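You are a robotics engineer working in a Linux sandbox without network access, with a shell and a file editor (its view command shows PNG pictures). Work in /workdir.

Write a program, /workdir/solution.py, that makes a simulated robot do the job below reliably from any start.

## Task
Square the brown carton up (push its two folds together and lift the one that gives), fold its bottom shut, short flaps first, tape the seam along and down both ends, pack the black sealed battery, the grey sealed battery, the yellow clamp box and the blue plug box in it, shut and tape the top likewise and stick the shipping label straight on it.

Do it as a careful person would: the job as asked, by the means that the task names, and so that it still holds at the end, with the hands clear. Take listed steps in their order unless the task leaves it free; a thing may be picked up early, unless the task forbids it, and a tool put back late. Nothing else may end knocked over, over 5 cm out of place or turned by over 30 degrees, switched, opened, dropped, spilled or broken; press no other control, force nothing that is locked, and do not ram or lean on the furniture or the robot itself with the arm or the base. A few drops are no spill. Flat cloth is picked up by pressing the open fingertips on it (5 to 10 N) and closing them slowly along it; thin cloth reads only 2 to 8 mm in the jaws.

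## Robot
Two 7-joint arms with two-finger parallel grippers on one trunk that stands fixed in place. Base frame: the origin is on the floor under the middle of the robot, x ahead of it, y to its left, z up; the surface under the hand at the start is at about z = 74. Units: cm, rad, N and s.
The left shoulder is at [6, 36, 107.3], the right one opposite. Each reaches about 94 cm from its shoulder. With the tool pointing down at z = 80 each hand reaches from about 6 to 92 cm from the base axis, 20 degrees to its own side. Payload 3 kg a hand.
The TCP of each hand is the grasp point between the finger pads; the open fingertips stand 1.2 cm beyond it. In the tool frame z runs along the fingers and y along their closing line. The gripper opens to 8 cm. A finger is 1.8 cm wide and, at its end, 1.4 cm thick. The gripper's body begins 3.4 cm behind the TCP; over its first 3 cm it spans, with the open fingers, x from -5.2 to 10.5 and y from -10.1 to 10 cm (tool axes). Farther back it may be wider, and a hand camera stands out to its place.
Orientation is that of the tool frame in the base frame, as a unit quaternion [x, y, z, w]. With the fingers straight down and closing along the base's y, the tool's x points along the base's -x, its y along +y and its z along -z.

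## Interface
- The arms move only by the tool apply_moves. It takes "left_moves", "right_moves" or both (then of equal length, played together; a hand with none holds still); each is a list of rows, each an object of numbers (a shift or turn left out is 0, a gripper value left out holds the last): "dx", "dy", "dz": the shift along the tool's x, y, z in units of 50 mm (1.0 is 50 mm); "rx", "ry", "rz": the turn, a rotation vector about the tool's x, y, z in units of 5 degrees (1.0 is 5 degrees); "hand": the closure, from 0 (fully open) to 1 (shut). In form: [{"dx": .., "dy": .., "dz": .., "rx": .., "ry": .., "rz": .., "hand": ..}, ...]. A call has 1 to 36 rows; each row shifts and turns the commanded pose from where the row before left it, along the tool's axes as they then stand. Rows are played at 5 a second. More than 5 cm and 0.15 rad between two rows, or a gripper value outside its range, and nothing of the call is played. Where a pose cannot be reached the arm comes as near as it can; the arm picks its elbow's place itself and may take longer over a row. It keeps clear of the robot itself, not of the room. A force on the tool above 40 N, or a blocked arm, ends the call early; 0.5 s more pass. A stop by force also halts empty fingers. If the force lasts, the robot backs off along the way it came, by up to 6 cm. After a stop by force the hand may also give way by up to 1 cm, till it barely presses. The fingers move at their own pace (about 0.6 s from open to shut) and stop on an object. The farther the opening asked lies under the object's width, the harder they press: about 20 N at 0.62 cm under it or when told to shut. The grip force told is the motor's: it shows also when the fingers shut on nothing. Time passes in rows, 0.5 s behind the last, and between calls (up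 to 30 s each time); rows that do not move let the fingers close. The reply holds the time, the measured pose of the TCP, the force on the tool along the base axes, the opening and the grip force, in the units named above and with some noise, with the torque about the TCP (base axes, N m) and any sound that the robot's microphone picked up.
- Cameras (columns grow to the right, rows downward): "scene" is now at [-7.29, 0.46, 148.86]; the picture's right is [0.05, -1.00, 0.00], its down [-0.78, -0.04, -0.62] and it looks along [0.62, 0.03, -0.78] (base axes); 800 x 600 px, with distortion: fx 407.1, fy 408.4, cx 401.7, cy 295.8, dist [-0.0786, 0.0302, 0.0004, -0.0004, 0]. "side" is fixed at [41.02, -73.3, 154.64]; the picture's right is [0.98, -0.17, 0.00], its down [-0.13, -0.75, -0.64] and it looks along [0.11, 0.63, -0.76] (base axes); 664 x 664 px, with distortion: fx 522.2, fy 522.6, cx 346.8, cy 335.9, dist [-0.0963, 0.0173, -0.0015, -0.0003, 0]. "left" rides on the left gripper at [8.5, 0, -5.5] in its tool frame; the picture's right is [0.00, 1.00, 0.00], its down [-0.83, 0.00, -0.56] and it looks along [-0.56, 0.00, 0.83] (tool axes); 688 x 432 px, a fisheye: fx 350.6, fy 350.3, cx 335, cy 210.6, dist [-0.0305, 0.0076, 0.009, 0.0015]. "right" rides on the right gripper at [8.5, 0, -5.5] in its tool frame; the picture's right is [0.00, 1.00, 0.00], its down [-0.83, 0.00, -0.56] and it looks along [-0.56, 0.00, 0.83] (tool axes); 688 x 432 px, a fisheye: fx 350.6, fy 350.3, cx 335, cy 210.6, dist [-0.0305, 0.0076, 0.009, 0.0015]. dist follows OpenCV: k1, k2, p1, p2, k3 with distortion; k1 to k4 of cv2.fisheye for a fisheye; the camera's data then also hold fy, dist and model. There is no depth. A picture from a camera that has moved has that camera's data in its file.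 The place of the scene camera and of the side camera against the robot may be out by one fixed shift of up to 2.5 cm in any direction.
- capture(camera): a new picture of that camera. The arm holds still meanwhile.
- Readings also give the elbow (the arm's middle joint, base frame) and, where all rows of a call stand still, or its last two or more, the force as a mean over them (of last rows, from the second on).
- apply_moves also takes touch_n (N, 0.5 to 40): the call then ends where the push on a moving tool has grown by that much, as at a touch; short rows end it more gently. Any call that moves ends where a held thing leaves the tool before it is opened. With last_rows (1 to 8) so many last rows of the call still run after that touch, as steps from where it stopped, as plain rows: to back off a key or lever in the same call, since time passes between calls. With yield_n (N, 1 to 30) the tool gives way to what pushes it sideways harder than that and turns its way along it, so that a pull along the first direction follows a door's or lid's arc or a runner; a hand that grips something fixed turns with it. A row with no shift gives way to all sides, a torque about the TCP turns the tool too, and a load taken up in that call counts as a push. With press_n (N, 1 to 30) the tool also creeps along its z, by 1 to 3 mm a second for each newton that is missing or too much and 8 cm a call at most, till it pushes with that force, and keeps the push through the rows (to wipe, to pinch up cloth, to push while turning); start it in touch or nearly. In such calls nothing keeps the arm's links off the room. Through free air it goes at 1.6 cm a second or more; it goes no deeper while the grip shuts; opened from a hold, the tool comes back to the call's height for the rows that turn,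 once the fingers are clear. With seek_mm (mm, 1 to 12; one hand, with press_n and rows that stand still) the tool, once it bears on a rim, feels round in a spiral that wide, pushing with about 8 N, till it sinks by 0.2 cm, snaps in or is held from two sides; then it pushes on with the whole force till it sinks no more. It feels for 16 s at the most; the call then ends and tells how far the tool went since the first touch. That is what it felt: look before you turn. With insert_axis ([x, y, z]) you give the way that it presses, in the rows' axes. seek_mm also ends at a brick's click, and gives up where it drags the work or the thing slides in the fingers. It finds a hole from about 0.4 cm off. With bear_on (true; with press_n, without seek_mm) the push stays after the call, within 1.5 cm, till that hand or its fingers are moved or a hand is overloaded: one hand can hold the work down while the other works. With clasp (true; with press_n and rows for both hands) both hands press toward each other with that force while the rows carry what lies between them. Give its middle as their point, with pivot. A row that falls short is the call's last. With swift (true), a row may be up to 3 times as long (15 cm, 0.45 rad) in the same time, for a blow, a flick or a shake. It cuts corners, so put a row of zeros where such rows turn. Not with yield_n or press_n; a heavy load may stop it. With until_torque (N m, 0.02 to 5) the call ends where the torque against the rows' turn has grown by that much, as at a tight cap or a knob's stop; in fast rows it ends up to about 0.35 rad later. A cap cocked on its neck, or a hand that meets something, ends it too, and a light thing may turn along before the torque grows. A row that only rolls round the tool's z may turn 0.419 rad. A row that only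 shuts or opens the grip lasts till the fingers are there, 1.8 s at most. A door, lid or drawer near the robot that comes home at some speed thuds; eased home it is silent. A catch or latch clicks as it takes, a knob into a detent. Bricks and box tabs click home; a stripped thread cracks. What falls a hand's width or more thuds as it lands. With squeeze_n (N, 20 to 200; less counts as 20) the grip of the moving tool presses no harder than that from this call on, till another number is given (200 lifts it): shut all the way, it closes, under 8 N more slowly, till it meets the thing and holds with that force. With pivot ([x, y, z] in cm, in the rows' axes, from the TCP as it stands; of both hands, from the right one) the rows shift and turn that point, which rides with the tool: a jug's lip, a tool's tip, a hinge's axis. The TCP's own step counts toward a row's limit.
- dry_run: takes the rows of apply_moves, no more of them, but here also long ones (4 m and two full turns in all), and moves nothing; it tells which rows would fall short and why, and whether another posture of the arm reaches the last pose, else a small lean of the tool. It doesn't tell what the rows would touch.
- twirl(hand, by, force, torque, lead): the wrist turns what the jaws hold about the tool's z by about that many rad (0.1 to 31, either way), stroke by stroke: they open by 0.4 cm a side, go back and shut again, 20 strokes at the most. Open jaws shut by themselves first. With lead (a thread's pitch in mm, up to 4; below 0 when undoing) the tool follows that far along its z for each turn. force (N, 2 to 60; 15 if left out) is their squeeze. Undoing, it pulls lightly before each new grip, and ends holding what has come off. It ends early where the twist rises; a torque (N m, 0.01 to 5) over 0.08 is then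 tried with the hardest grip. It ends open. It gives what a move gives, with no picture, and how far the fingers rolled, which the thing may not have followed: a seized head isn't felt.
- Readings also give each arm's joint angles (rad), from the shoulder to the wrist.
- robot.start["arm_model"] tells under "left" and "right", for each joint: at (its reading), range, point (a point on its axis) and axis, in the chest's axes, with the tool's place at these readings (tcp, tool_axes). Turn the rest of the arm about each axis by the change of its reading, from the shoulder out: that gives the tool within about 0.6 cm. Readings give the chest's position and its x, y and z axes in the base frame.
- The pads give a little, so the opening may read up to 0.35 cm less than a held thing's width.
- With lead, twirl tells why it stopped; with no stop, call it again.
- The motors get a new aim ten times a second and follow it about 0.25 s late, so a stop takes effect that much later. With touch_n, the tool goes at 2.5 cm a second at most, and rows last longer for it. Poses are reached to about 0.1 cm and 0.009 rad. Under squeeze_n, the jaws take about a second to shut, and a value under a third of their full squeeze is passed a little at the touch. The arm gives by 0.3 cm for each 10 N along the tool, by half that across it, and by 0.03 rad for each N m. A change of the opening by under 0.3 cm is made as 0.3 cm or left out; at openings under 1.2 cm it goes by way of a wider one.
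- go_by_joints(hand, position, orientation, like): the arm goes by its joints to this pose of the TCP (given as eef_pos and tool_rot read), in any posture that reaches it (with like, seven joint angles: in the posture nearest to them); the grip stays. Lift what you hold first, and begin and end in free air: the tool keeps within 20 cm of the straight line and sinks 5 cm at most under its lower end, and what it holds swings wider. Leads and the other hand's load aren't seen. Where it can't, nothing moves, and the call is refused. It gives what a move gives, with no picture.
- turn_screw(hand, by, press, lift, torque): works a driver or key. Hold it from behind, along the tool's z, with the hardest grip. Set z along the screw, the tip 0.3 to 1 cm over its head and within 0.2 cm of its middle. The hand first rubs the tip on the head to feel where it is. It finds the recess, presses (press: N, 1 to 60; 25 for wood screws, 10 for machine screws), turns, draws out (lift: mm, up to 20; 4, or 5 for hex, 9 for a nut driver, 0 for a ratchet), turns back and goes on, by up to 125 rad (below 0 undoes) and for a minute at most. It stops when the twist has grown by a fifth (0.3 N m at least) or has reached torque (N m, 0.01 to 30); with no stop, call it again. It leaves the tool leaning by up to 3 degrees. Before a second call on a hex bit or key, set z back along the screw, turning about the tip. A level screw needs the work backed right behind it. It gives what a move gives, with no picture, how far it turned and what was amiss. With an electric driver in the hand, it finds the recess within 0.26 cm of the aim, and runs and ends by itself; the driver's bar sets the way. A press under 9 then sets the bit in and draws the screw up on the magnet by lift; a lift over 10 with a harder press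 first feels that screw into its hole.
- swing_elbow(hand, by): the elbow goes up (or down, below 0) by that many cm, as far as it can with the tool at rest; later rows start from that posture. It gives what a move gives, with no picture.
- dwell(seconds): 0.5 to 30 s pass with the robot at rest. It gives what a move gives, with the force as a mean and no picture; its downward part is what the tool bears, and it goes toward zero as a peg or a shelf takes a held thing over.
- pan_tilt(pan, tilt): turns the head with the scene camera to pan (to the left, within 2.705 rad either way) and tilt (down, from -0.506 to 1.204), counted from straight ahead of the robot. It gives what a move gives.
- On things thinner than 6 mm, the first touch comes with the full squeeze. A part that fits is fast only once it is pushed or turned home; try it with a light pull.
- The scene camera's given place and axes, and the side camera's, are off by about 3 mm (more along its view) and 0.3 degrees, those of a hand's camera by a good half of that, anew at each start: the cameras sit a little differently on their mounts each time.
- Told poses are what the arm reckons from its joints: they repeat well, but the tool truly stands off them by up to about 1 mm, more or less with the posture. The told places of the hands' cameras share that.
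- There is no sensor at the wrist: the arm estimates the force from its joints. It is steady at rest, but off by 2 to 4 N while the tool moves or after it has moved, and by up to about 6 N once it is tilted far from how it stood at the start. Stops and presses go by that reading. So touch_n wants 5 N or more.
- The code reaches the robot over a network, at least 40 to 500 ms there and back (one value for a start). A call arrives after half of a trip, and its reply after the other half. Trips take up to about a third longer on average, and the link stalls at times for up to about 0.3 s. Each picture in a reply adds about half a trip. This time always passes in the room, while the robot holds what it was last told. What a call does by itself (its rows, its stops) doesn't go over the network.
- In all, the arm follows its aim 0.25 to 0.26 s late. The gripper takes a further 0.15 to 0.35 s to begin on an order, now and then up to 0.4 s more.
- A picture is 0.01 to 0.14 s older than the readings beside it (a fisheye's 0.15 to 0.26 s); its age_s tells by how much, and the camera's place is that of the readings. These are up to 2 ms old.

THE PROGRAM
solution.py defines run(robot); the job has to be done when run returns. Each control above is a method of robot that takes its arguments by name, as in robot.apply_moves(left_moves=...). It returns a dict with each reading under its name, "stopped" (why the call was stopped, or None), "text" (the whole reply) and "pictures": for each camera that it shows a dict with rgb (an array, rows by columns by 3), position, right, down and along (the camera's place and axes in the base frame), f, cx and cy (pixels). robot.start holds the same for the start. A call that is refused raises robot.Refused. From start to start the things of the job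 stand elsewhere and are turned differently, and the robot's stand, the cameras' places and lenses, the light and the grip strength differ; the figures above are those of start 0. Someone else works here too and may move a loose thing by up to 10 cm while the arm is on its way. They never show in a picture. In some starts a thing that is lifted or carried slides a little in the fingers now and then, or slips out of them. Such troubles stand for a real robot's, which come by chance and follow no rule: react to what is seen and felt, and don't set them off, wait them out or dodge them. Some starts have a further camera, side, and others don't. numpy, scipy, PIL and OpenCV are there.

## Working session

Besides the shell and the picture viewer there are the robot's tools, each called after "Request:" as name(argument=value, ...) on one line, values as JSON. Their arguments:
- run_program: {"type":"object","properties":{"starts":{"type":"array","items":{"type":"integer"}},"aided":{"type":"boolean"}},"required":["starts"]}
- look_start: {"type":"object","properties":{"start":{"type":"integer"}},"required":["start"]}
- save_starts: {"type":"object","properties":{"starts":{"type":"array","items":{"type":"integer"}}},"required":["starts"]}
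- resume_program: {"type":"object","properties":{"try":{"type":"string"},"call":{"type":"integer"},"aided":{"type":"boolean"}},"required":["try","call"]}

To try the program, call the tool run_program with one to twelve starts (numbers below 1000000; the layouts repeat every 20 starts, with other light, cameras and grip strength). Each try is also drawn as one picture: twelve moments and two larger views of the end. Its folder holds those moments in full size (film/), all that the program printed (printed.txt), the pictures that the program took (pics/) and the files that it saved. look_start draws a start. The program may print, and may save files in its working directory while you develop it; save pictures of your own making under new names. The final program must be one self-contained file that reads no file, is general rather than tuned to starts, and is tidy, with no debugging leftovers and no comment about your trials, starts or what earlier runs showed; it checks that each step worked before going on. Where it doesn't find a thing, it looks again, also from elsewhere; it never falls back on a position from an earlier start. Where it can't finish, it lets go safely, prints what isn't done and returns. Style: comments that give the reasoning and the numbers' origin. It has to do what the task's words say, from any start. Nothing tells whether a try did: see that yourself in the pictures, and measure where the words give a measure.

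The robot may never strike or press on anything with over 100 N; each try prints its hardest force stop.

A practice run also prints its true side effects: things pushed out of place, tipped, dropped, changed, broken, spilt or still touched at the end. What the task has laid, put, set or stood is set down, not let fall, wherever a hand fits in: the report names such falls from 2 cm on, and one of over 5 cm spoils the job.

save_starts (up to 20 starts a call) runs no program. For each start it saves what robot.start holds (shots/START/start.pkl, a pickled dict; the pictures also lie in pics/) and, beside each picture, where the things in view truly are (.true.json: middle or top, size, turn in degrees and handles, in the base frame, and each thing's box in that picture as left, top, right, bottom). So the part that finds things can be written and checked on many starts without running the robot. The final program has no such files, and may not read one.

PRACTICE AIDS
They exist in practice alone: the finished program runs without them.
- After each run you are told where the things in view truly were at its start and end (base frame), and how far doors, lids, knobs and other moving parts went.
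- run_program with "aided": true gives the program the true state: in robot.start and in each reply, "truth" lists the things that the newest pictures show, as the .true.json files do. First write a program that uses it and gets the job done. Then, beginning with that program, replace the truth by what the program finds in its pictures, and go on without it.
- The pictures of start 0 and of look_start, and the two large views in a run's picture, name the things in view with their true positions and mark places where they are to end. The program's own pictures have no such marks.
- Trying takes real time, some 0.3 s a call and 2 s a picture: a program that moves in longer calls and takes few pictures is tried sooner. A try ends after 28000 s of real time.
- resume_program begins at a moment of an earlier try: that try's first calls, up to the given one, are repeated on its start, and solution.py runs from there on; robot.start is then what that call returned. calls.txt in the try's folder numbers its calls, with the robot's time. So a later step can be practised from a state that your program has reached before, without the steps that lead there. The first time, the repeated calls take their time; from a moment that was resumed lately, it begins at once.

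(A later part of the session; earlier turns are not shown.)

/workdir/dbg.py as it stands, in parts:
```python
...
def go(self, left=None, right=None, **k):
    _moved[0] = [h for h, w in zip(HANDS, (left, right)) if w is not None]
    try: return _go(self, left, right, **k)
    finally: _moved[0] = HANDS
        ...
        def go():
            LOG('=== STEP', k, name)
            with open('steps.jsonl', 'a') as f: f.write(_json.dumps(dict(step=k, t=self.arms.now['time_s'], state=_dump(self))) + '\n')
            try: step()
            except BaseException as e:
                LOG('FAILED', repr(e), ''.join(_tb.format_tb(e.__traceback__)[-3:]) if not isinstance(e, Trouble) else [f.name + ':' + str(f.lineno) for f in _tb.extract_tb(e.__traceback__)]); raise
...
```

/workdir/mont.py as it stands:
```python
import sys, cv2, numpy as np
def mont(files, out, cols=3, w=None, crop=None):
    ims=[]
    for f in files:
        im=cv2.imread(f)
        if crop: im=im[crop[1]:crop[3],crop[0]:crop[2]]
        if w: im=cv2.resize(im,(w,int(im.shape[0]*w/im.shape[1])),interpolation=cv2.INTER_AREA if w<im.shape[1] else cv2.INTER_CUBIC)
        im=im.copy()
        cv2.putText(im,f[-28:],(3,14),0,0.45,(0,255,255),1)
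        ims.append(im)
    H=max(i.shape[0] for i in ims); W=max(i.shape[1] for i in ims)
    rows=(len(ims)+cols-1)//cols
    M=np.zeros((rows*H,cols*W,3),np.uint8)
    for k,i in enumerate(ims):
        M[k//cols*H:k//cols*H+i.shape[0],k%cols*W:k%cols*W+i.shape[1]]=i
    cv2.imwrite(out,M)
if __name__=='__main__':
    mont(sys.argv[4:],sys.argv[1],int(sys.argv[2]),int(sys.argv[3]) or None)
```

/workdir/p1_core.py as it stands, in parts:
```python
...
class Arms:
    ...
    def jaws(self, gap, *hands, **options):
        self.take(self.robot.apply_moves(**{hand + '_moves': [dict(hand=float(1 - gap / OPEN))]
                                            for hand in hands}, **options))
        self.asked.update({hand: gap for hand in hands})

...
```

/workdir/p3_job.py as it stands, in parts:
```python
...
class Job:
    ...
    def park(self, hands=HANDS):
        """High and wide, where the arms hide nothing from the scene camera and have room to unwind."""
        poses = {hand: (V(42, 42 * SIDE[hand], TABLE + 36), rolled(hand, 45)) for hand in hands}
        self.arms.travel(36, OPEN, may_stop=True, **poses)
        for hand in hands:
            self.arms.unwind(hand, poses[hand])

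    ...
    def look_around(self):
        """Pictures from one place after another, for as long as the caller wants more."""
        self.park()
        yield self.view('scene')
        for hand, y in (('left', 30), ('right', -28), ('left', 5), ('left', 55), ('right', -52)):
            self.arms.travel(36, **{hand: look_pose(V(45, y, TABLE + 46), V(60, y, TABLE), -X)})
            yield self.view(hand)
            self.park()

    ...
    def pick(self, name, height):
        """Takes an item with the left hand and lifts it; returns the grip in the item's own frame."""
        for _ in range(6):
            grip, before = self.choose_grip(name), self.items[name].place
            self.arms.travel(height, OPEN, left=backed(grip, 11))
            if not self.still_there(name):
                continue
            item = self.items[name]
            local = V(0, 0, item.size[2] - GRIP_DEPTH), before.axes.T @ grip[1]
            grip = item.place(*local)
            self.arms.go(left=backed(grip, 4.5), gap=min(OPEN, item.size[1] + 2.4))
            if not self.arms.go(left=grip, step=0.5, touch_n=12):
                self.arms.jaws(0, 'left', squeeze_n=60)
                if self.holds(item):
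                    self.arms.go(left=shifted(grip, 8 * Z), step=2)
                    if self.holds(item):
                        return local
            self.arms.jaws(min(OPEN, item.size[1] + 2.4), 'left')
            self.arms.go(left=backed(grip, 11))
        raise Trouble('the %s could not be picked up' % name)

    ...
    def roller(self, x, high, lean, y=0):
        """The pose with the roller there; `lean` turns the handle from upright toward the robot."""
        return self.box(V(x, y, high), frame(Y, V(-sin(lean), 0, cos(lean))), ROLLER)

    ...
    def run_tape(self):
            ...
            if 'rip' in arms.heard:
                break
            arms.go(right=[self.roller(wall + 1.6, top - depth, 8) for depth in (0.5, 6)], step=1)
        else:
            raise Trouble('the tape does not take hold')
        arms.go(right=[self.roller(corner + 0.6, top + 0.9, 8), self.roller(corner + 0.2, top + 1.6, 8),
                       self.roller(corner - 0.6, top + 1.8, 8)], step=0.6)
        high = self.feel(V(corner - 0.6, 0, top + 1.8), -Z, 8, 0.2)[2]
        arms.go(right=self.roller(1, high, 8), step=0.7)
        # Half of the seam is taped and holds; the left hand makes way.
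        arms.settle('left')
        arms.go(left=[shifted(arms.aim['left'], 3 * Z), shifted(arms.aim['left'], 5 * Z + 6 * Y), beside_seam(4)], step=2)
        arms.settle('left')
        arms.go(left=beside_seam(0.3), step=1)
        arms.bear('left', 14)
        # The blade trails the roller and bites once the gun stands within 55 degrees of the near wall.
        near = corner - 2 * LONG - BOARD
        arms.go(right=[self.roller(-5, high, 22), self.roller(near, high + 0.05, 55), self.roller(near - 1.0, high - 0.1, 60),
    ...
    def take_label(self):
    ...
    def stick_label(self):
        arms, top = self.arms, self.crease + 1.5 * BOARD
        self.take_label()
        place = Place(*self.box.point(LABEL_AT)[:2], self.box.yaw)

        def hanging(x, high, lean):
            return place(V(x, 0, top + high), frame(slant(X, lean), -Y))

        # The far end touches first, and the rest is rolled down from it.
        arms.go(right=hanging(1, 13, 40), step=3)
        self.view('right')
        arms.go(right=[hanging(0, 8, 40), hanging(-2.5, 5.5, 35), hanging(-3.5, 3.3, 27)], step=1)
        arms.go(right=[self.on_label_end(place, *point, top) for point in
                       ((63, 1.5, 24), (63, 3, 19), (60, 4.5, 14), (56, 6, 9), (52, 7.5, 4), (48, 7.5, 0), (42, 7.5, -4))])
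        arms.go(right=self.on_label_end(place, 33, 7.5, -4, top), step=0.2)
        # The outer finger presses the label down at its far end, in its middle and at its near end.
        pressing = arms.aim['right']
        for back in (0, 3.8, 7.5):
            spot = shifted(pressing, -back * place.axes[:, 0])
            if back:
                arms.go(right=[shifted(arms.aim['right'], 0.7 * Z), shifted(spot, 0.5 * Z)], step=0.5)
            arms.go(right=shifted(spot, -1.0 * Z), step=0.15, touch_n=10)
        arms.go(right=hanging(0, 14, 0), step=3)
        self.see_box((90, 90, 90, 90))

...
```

```bash
cd /workdir && cat kin.py; ls; cat vt.py | head -60
```

```text
import pickle, numpy as np, math
from base import *
from scipy.optimize import least_squares
S0=pickle.load(open('/workdir/shots/0/start.pkl','rb'))
CH=np.array(S0['chest position'])
def rod(a,t):
    K=np.array([[0,-a[2],a[1]],[a[2],0,-a[0]],[-a[1],a[0],0]]); return np.eye(3)+math.sin(t)*K+(1-math.cos(t))*K@K
class Arm:
    def __init__(s,h):
        m=S0['arm_model'][h]; s.at=np.array(m['at']); s.rng=np.array(m['range']); s.pt=np.array(m['point'])+CH
        s.ax=np.array([unit(a) for a in m['axis']]); s.tcp=np.array(m['tcp'])+CH; s.T=Rot.from_matrix(np.array(m['tool_axes']).T).as_matrix()
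    def fk(s,q):
        R=np.eye(3); t=np.zeros(3); P=[]; A=[]
        for i in range(7):
            P.append(R@s.pt[i]+t); A.append(R@s.ax[i])
            Q=rod(s.ax[i],q[i]-s.at[i]); t=t+R@(s.pt[i]-Q@s.pt[i]); R=R@Q
        return R@s.tcp+t, R@s.T, np.array(P), np.array(A)
    def margin(s,q): return np.minimum(q-s.rng[:,0], s.rng[:,1]-q)
    def step(s,q,p,R,n=8):
        for _ in range(n):
            a,B,P,A=s.fk(q); e=np.r_[(p-a)/30, Rot.from_matrix(R@B.T).as_rotvec()]
            J=np.vstack([np.cross(A,a-P).T/30, A.T]); Ji=J.T@np.linalg.inv(J@J.T+1e-4*np.eye(6))
            lo=np.maximum(0,0.6-(q-s.rng[:,0])); hi=np.maximum(0,0.6-(s.rng[:,1]-q))
            g=(lo-hi)*0.3+0.004*(s.at-q)
            dq=Ji@e+(np.eye(7)-Ji@J)@g; dq*=min(1,0.3/np.abs(dq).max())
            q=np.clip(q+dq,s.rng[:,0],s.rng[:,1])
        a,B,P,A=s.fk(q)
        return q, np.linalg.norm(p-a), math.degrees(Rot.from_matrix(R@B.T).magnitude())
    def follow(s,way,q=None,verbose=True):
        q=s.at.copy() if q is None else q; p,R=s.fk(q)[:2]; out=[]
        for a,B in way:
            w=Rot.from_matrix(R.T@B).as_rotvec(); n=max(1,math.ceil(np.linalg.norm(a-p)/3),math.ceil(np.linalg.norm(w)/.12)); we=wr=0; mm=9
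            for k in range(1,n+1):
                q,e,r=s.step(q,p+(a-p)*k/n,R@Rot.from_rotvec(w*k/n).as_matrix()); we=max(we,e); wr=max(wr,r); mm=min(mm,s.margin(q).min())
            p,R=a,B; P=s.fk(q)[2]; out.append((we,wr,mm))
            if verbose: print(np.round(a,0),'err %.1f %.0f'%(we,wr),'q',np.round(q,2),'m%d %.2f'%(s.margin(q).argmin()+1,mm),'elb',np.round(P[3]),'wr',np.round(P[4]))
        s.q=q; return np.array(out)
LA,RA=Arm('left'),Arm('right')
def tilt(d, t): return d*math.sin(math.radians(t)) - Z*math.cos(math.radians(t))
aid.py
base.py
cam.py
camlib.py
col.py
cv.py
dbg.py
e1.py
e10.py
e11.py
e12.py
e13.py
e2.py
e3.py
e4.py
e5.py
e6.py
e7.py
e8.py
e9.py
k1.py
k2.py
k3.py
k4.py
k5.py
kin.py
ld.py
lg
mk
mont.py
p1_core.py
p2_vision.py
p3_job.py
pics
runs
rv.py
shots
solution.py
start0
sv.py
t1.py
t10.py
t2.py
t3.py
t4.py
t5.py
t6.py
t7.py
t8.py
t9.py
v
vt.py
x1.py
exec(open('p1_core.py').read()+open('p2_vision.py').read())
import json,glob,time,sys
def pic(f):
    d=json.load(open(f[:-4]+'.json')); d['rgb']=cv2.imread(f)[...,::-1].copy(); return d
def hv(f,gap=8):
    d=pic(f); A=np.array([d['right'],d['down'],d['along']]).T@np.array([[0,1,0],[-.8268,0,-.5625],[-.5625,0,.8268]]); return View(d,hand=(A,gap))
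def truth(run):
    o={}
    for k,v in json.load(open(run+'/truth.json')).items():
        for t in v or []: o[t['name']]=t
    return o
def draw(view,shapes,k=1):
    im=np.clip(view.rgb*170,0,255).astype(np.uint8)[...,::-1].copy(); im[view.seen<.99]//=2
    if k!=1: im=cv2.resize(im,None,fx=k,fy=k,interpolation=cv2.INTER_CUBIC)
    for f in shapes:
        *w,n=outline(view,f,2.5)
        for u in view.project(on_edges(f,*w)): cv2.circle(im,tuple(np.round((u+.5)*k-.5).astype(int).tolist()),0,(0,255,0),-1)
    return im
def err(p,t,off=0,per=360): return '%5.1f %5.1f %4.0f'%(p.x-t['centre'][0],p.y-t['centre'][1],wrap(p.yaw-t['yaw']-off,per))
RUNS=sorted(glob.glob('runs/050_*'),key=lambda s:int(s.split('start')[1]))
```

```bash
cd /workdir && python3 - <<'E'
import re
s=open('p3_job.py').read()
s=s.replace("self.arms.jaws(0, 'left', squeeze_n=60)\n                if self.holds","self.arms.jaws(0, 'left', squeeze_n=60 if 'battery' in name else 20)     # the boxes are thin card\n                if self.holds")
s=s.replace("arms.go(right=self.roller(1, high, 8), step=0.7)\n        # Half of the seam is taped and holds; the left hand makes way.","arms.go(right=self.roller(3.5, high, 8), step=0.7)\n        # A third of the seam is taped and holds; the left hand makes way.")
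open('p3_job.py','w').write(s)
E
./mk 061 6
```

```text
try 061_start5 call 170
```

Request:
resume_program(try="061_start5", call=170, aided=true)

```text
start 5: the program ran to its end; ended at 815 s after 168 calls; force stops 0; side effects: pk label is still touched; picture: runs/062_start5/film.png
truly, at the start (base frame, cm): brown carton middle [49.0, 13.3, 74.2], turned -86.0 degrees; black sealed battery middle [53.5, 33.4, 76.9], turned 175.0 degrees; brown carton inside top [44.5, 13.0, 82.8], turned -86.0 degrees; grey sealed battery middle [73.4, 32.6, 76.9], turned -49.0 degrees; yellow clamp box middle [46.4, 51.3, 76.0], turned 40.0 degrees; blue plug box middle [70.5, 16.9, 76.2], turned -33.0 degrees; shipping label middle [70.5, -25.0, 81.5], turned -90.0 degrees; brown carton back top flap middle [59.5, -3.0, 75.2], turned to 0.0 degrees (shut 90.0, open 0.0); brown carton back wall middle [50.1, -3.6, 75.2], turned to 178.0 degrees (shut 90.0, open 0.0); brown carton front top flap middle [58.3, 13.9, 74.2], turned to 0.0 degrees (shut 90.0, open 0.0); brown carton left top flap middle [57.7, 17.4, 74.9], turned to 0.0 degrees (shut 90.0, open 0.0); brown carton back bottom flap middle [40.7, -4.2, 75.2], turned to 0.0 degrees (shut 90.0, open 0.0); brown carton left wall middle [48.8, 16.8, 74.9], turned to 2.0 degrees (shut 90.0, open 0.0); label feeder middle [73.1, -25.0, 77.7], turned -90.0 degrees; carton leaflet middle [92.9, 0.0, 87.3], turned -90.0 degrees; brown carton front bottom flap middle [39.6, 12.7, 74.2], turned to 0.0 degrees (shut 90.0, open 0.0)
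truly, at the end (base frame, cm): brown carton middle [52.2, 15.6, 79.2], turned 0.0 degrees; black sealed battery middle [46.8, 4.2, 77.6], turned 91.0 degrees; grey sealed battery middle [53.2, 4.1, 77.2], turned -90.0 degrees; yellow clamp box middle [61.0, 3.9, 76.7], turned -92.0 degrees; blue plug box middle [42.5, 4.1, 77.0], turned -89.0 degrees; shipping label middle [57.5, -0.7, 93.1], turned -90.0 degrees; brown carton right top flap middle [60.2, 6.8, 83.9], turned to 90.0 degrees (shut 90.0, open 0.0); brown carton back top flap middle [52.4, 2.5, 84.3], turned to 90.2 degrees (shut 90.0, open 0.0); brown carton right wall middle [64.5, 6.8, 79.2], turned to 88.9 degrees (shut 90.0, open 0.0); brown carton front top flap middle [52.1, 11.2, 84.3], turned to 90.3 degrees (shut 90.0, open 0.0); brown carton back wall middle [52.4, -1.8, 79.2], turned to 91.1 degrees (shut 90.0, open 0.0); brown carton left top flap middle [44.4, 7.0, 83.9], turned to 90.0 degrees (shut 90.0, open 0.0); brown carton right bottom flap middle [60.2, 6.8, 74.5], turned to 89.7 degrees (shut 90.0, open 0.0); brown carton back bottom flap middle [52.4, 2.5, 74.2], turned to 90.0 degrees (shut 90.0, open 0.0); brown carton left wall middle [40.1, 6.9, 79.2], turned to 88.9 degrees (shut 90.0, open 0.0); brown carton front bottom flap middle [52.1, 11.2, 74.2], turned to 90.0 degrees (shut 90.0, open 0.0)
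truly, parts that move: brown carton back top flap turns from 90 (shut) to 0 (open) degrees: 0 at the start, -63.5 to 90.3 on the way, 90.2 at the end; brown carton back wall turns from 90 (shut) to 0 (open) degrees: 178 at the start, 91 to 178 on the way, 91.1 at the end; brown carton front top flap turns from 90 (shut) to 0 (open) degrees: 0 at the start, -1.7 to 90.3 on the way, 90.3 at the end; brown carton left top flap turns from 90 (shut) to 0 (open) degrees: 0 at the start, -0.1 to 114.4 on the way, 90 at the end; brown carton back bottom flap turns from 90 (shut) to 0 (open) degrees: 0 at the start, 0 to 90.3 on the way, 90 at the end; brown carton left wall turns from 90 (shut) to 0 (open) degrees: 2 at the start, 2 to 89 on the way, 88.9 at the end; brown carton front bottom flap turns from 90 (shut) to 0 (open) degrees: 0 at the start, 0 to 90.3 on the way, 90 at the end; brown carton right bottom flap turns from 90 (shut) to 0 (open) degrees: 88.1 at the start, 88.1 to 90 on the way, 89.7 at the end
Stopped: right hand out of reach, approached as far as the arm can row 10 (row 10: the arm would meet the other arm; short by 1.1 cm and 0.0 rad). Not done: sticking the label on.
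```

```bash
cd /workdir && W=220 ./lg 062 | sed -n '/STEP 9/,$p'; W=220 ./lg 062 | grep '# tape'; ls runs/062_start5/pics | tail -8
```

```text
=== STEP 9 sticking the label on
 798.3 take_label:803 R[67.5,-24.2,96.8] F[-2,-0,-1] g8.0  J[0.1,0.4,0.1,1.8,-0.4,1.1,-0.3]  
 798.3 take_label:804 PIC ['right']
 801.8 take_label:816 R[64.0,-25.1,86.1] F[-1,-0,0] g4.2  J[0.2,0.4,-0.1,2.3,-1.0,-0.0,-0.5]  
 804.2 take_label:817 R[66.8,-25.1,82.2] F[-3,0,1] g4.2   
 805.6 take_label:818 R[67.4,-25.1,84.1] F[-1,1,-1] g4.2   
 808.0 take_label:819 R[67.0,-25.1,84.6] F[-0,1,-1] g0.0   
 808.9 take_label:820 L[68.1,9.8,94.5] F[-0,1,0] g8.0 R[67.0,-25.1,84.6] F[-0,0,-1] g0.0   
 812.3 take_label:822 R[66.9,-25.1,98.5] F[-0,0,-1] g0.0   
 812.3 take_label:823 PIC ['right']
       > take_label ((70.5, -25.1, -0.2 deg), '[68.9, -25.0, 93.6] -90.0 t69')
 815.2 stick_labe:834 R[54.8,-0.8,97.5] F[-1,0,-0] g0.0 w=88 J[0.3,0.2,0.4,2.2,-1.3,0.4,0.1]   right hand orow 10 (row 10: the arm would meet the other arm; short by 1.1 cm and 0.0 rad)
FAILED Trouble('right hand out of reach, approached as far as the arm can row 10 (row 10: the arm would meet the other arm; short by 1.1 cm and 0.0 rad)') ['go:1726', 'stick_label:1595', 'go:1660', 'go:236']
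# tape [1. 1. 1. 1.]
381_left.json
381_left.png
382_right.json
382_right.png
384_right.json
384_right.png
391_right.json
391_right.png
```

View /workdir/runs/062_start5/film.png

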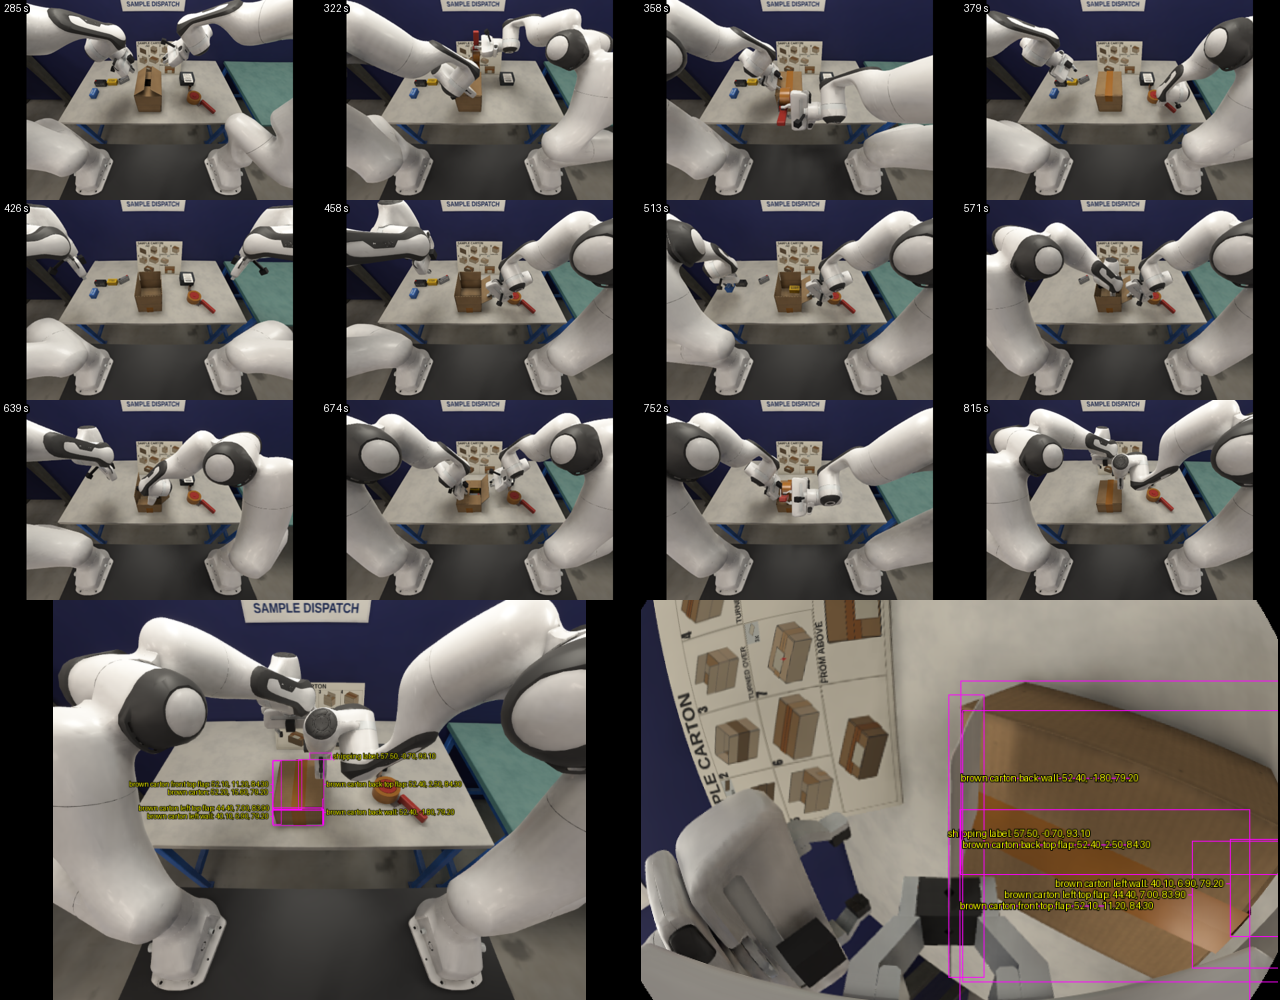

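```bash
cd /workdir && python3 - <<'E'
s=open('p3_job.py').read()
s=s.replace("        self.take_label()\n        place","        self.park()\n        self.take_label()\n        place")
open('p3_job.py','w').write(s)
E
./mk 062 9
```

```text
try 062_start5 call 326
```

Request:
resume_program(try="062_start5", call=326, aided=true)

```text
start 5: the program ran to its end; ended at 845 s after 25 calls; force stops 0; side effects: none; picture: runs/063_start5/film.png
truly, at the start (base frame, cm): brown carton middle [49.0, 13.3, 74.2], turned -86.0 degrees; black sealed battery middle [53.5, 33.4, 76.9], turned 175.0 degrees; brown carton inside top [44.5, 13.0, 82.8], turned -86.0 degrees; grey sealed battery middle [73.4, 32.6, 76.9], turned -49.0 degrees; yellow clamp box middle [46.4, 51.3, 76.0], turned 40.0 degrees; blue plug box middle [70.5, 16.9, 76.2], turned -33.0 degrees; shipping label middle [70.5, -25.0, 81.5], turned -90.0 degrees; brown carton back top flap middle [59.5, -3.0, 75.2], turned to 0.0 degrees (shut 90.0, open 0.0); brown carton back wall middle [50.1, -3.6, 75.2], turned to 178.0 degrees (shut 90.0, open 0.0); brown carton front top flap middle [58.3, 13.9, 74.2], turned to 0.0 degrees (shut 90.0, open 0.0); brown carton left top flap middle [57.7, 17.4, 74.9], turned to 0.0 degrees (shut 90.0, open 0.0); brown carton back bottom flap middle [40.7, -4.2, 75.2], turned to 0.0 degrees (shut 90.0, open 0.0); brown carton left wall middle [48.8, 16.8, 74.9], turned to 2.0 degrees (shut 90.0, open 0.0); label feeder middle [73.1, -25.0, 77.7], turned -90.0 degrees; carton leaflet middle [92.9, 0.0, 87.3], turned -90.0 degrees; brown carton front bottom flap middle [39.6, 12.7, 74.2], turned to 0.0 degrees (shut 90.0, open 0.0)
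truly, at the end (base frame, cm): brown carton middle [52.1, 15.6, 79.2], turned 0.0 degrees; black sealed battery middle [46.7, 4.2, 77.6], turned 91.0 degrees; grey sealed battery middle [53.1, 4.1, 77.2], turned -90.0 degrees; yellow clamp box middle [61.0, 3.9, 76.7], turned -92.0 degrees; blue plug box middle [42.4, 4.1, 77.0], turned -89.0 degrees; shipping label middle [52.0, 2.7, 84.5], turned -91.0 degrees; red tape gun middle [52.1, -30.4, 76.9], turned 32.0 degrees; brown carton front top flap middle [52.1, 11.2, 84.3], turned to 90.2 degrees (shut 90.0, open 0.0); brown carton left top flap middle [44.4, 7.0, 83.9], turned to 89.9 degrees (shut 90.0, open 0.0)
truly, parts that move: brown carton back top flap turns from 90 (shut) to 0 (open) degrees: 0 at the start, -63.5 to 90.3 on the way, 90.1 at the end; brown carton back wall turns from 90 (shut) to 0 (open) degrees: 178 at the start, 91.1 to 178 on the way, 91.1 at the end; brown carton front top flap turns from 90 (shut) to 0 (open) degrees: 0 at the start, -0.4 to 90.3 on the way, 90.2 at the end; brown carton left top flap turns from 90 (shut) to 0 (open) degrees: 0 at the start, -0.1 to 114.4 on the way, 89.9 at the end; brown carton back bottom flap turns from 90 (shut) to 0 (open) degrees: 0 at the start, 0 to 90.1 on the way, 90 at the end; brown carton left wall turns from 90 (shut) to 0 (open) degrees: 2 at the start, 2 to 88.9 on the way, 88.9 at the end; brown carton front bottom flap turns from 90 (shut) to 0 (open) degrees: 0 at the start, 0 to 90.2 on the way, 90 at the end; brown carton right top flap turns from 90 (shut) to 0 (open) degrees: 0 at the start, 0 to 114.3 on the way, 89.9 at the end
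```

```bash
cd /workdir && W=220 ./lg 063; ls runs/063_start5/pics/*.png; python3 mont.py v/a.png 2 688 $(ls runs/063_start5/pics/*.png | tail -4) 
```

```text
=== STEP 9 sticking the label on
 799.9 park:83 L[41.8,42.0,109.8] F[1,-0,-0] g8.0 R[42.1,-42.0,109.8] F[-2,0,-2] g8.0  J[-0.0,-0.6,-0.1,2.6,-0.1,1.2,-0.9][0.3,-0.6,-0.4,2.6,-0.2,1.2,-0.7]  
 802.7 take_label:803 R[67.4,-24.2,96.7] F[-2,0,-1] g8.0  J[0.4,0.4,-0.2,1.8,-0.2,1.1,-0.4]  
 802.7 take_label:804 PIC ['right']
 806.1 take_label:816 R[63.7,-25.2,86.2] F[0,1,-0] g4.2  J[0.4,0.4,-0.3,2.3,-0.5,-0.1,-0.9]  
 808.5 take_label:817 R[66.8,-25.2,82.1] F[-5,-0,0] g4.2   
 810.0 take_label:818 R[67.4,-25.2,84.0] F[-1,1,-3] g4.2   
 811.9 take_label:819 R[67.0,-25.2,84.4] F[-1,-0,-0] g0.0   
 812.8 take_label:820 L[41.8,42.0,109.8] F[-1,-0,0] g8.0 R[67.0,-25.2,84.4] F[-1,-0,-1] g0.0   
 816.2 take_label:822 R[67.1,-25.2,98.4] F[-0,0,-0] g0.0   
 816.2 take_label:823 PIC ['right']
       > take_label ((70.5, -25.2, -0.1 deg), '[68.7, -25.1, 94.1] -90.0 t70')
 819.3 stick_labe:835 R[53.3,2.5,97.5] F[1,-0,0] g0.0 w=88  
 819.3 stick_labe:836 PIC ['right']
 822.8 stick_labe:837 R[48.9,2.5,87.8] F[4,2,-1] g0.0   
 824.8 stick_labe:838 R[51.2,2.6,86.4] F[-2,0,-0] g7.5   
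 826.1 stick_labe:840 R[51.0,2.6,86.0] F[-2,-0,3] g7.5   
 827.7 stick_labe:847 R[50.9,2.6,86.0] F[-2,-0,1] g7.5   !! row 5 (right hand): TOUCH
 830.4 stick_labe:846 R[47.0,2.6,86.3] F[-1,0,-1] g7.5   
 832.2 stick_labe:847 R[47.1,2.6,86.1] F[-2,0,1] g7.5   !! row 6 (right hand): TOUCH
 834.8 stick_labe:846 R[43.3,2.6,86.4] F[-0,1,-1] g7.5   
 836.7 stick_labe:847 R[43.2,2.6,86.1] F[-3,0,2] g7.5   !! row 6 (right hand): TOUCH
 838.5 stick_labe:848 R[52.3,2.6,98.4] F[-2,-1,-2] g7.5   
 841.3 watch:89 L[45.4,24.9,113.2] F[-0,0,0] g8.0 R[45.4,-11.5,113.0] F[0,1,-1] g8.0  J[0.3,-0.6,-0.0,2.6,-0.0,0.9,-1.3][0.1,-0.4,0.4,2.4,0.1,0.9,-1.1]  
 841.3 watch:91 PIC ['left']
 841.3 watch:91 PIC ['right']
       > refine [52.1  6.8 -0.  -2.1 90.  90.  90.  90. ] fit 0.87
       > see_box ((52.1, 6.8, -0.0 deg), array([90., 90., 90., 90.]), 'w=88')
 844.8 park:83 L[42.0,42.0,110.0] F[0,-1,-0] g8.0 R[41.9,-41.9,110.0] F[-2,2,-0] g8.0  J[0.0,-0.6,-0.1,2.6,-0.1,1.2,-0.9][-0.2,-0.6,0.1,2.6,0.0,1.2,-1.0]  
runs/063_start5/pics/385_right.png
runs/063_start5/pics/392_right.png
runs/063_start5/pics/395_right.png
runs/063_start5/pics/406_left.png
runs/063_start5/pics/407_right.png
```

View /workdir/v/a.png

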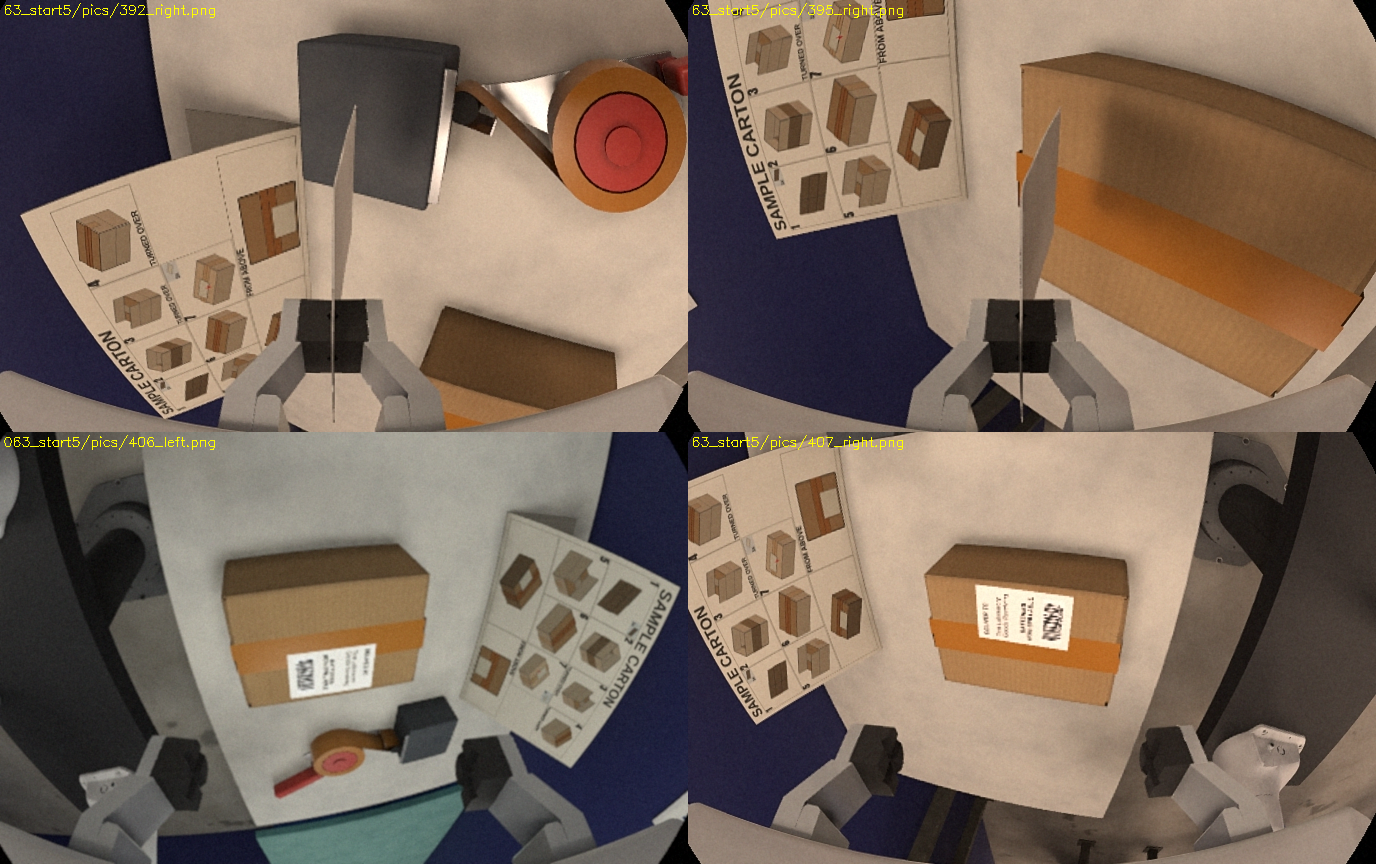

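```bash
cd /workdir && W=200 ./lg 062 | grep -E "gun" | cut -c1-170; ./mk
```

```text
 700.1 take_gun:608 R[44.6,-36.1,96.7] F[-2,-0,-1] g8.0 G[49.7,-30.7,76.9]/35/t0 ft=53 kt=50 lt=88 J[0.1,-0.2,-0.1,2.6,-0.1,1.0,-0.5]  
 700.1 take_gun:610 PIC ['right']
 702.8 take_gun:616 R[46.2,-35.5,81.0] F[-1,0,-1] g6.0 G[49.7,-30.7,76.9]/35/t0 ft=53 kt=50 lt=88 rt=88 w=88 J[0.1,0.2,-0.1,2.7,0.1,0.2,-0.6]  
 705.2 take_gun:617 R[46.1,-35.5,77.0] F[-2,0,-0] g6.0 G[49.7,-30.7,76.9]/35/t0 ft=53 kt=50 lt=88 w=88  
 706.9 take_gun:618 L[42.1,42.0,110.0] F[-2,1,-0] g8.0 R[46.1,-35.5,77.0] F[-2,1,-0] g2.2 G[49.8,-30.8,76.9]/35/t0 ft=53 kt=50 lt=88 w=88  
       > take_gun ((49.6, -30.9, 34.4 deg), '[49.8, -30.8, 76.9] 35.0 t0')
 777.8 return_gun:631 R[46.0,-35.5,80.9] F[-2,1,-4] g2.2 G[47.9,-29.8,80.7]/55/t1 w=88  
 780.0 return_gun:632 R[46.0,-35.5,77.9] F[-2,1,-5] g2.2 G[49.8,-30.8,77.8]/35/t0 w=88  
 781.4 return_gun:633 R[46.1,-35.5,77.0] F[-2,0,-2] g2.2 G[49.9,-30.8,76.9]/34/t0 w=88  
 783.1 return_gun:634 L[50.0,28.6,93.5] F[-1,2,-1] g8.0 R[46.0,-35.5,76.9] F[-1,1,-1] g4.8   
 784.5 return_gun:635 R[46.0,-35.5,88.9] F[-1,1,-1] g4.8   
```

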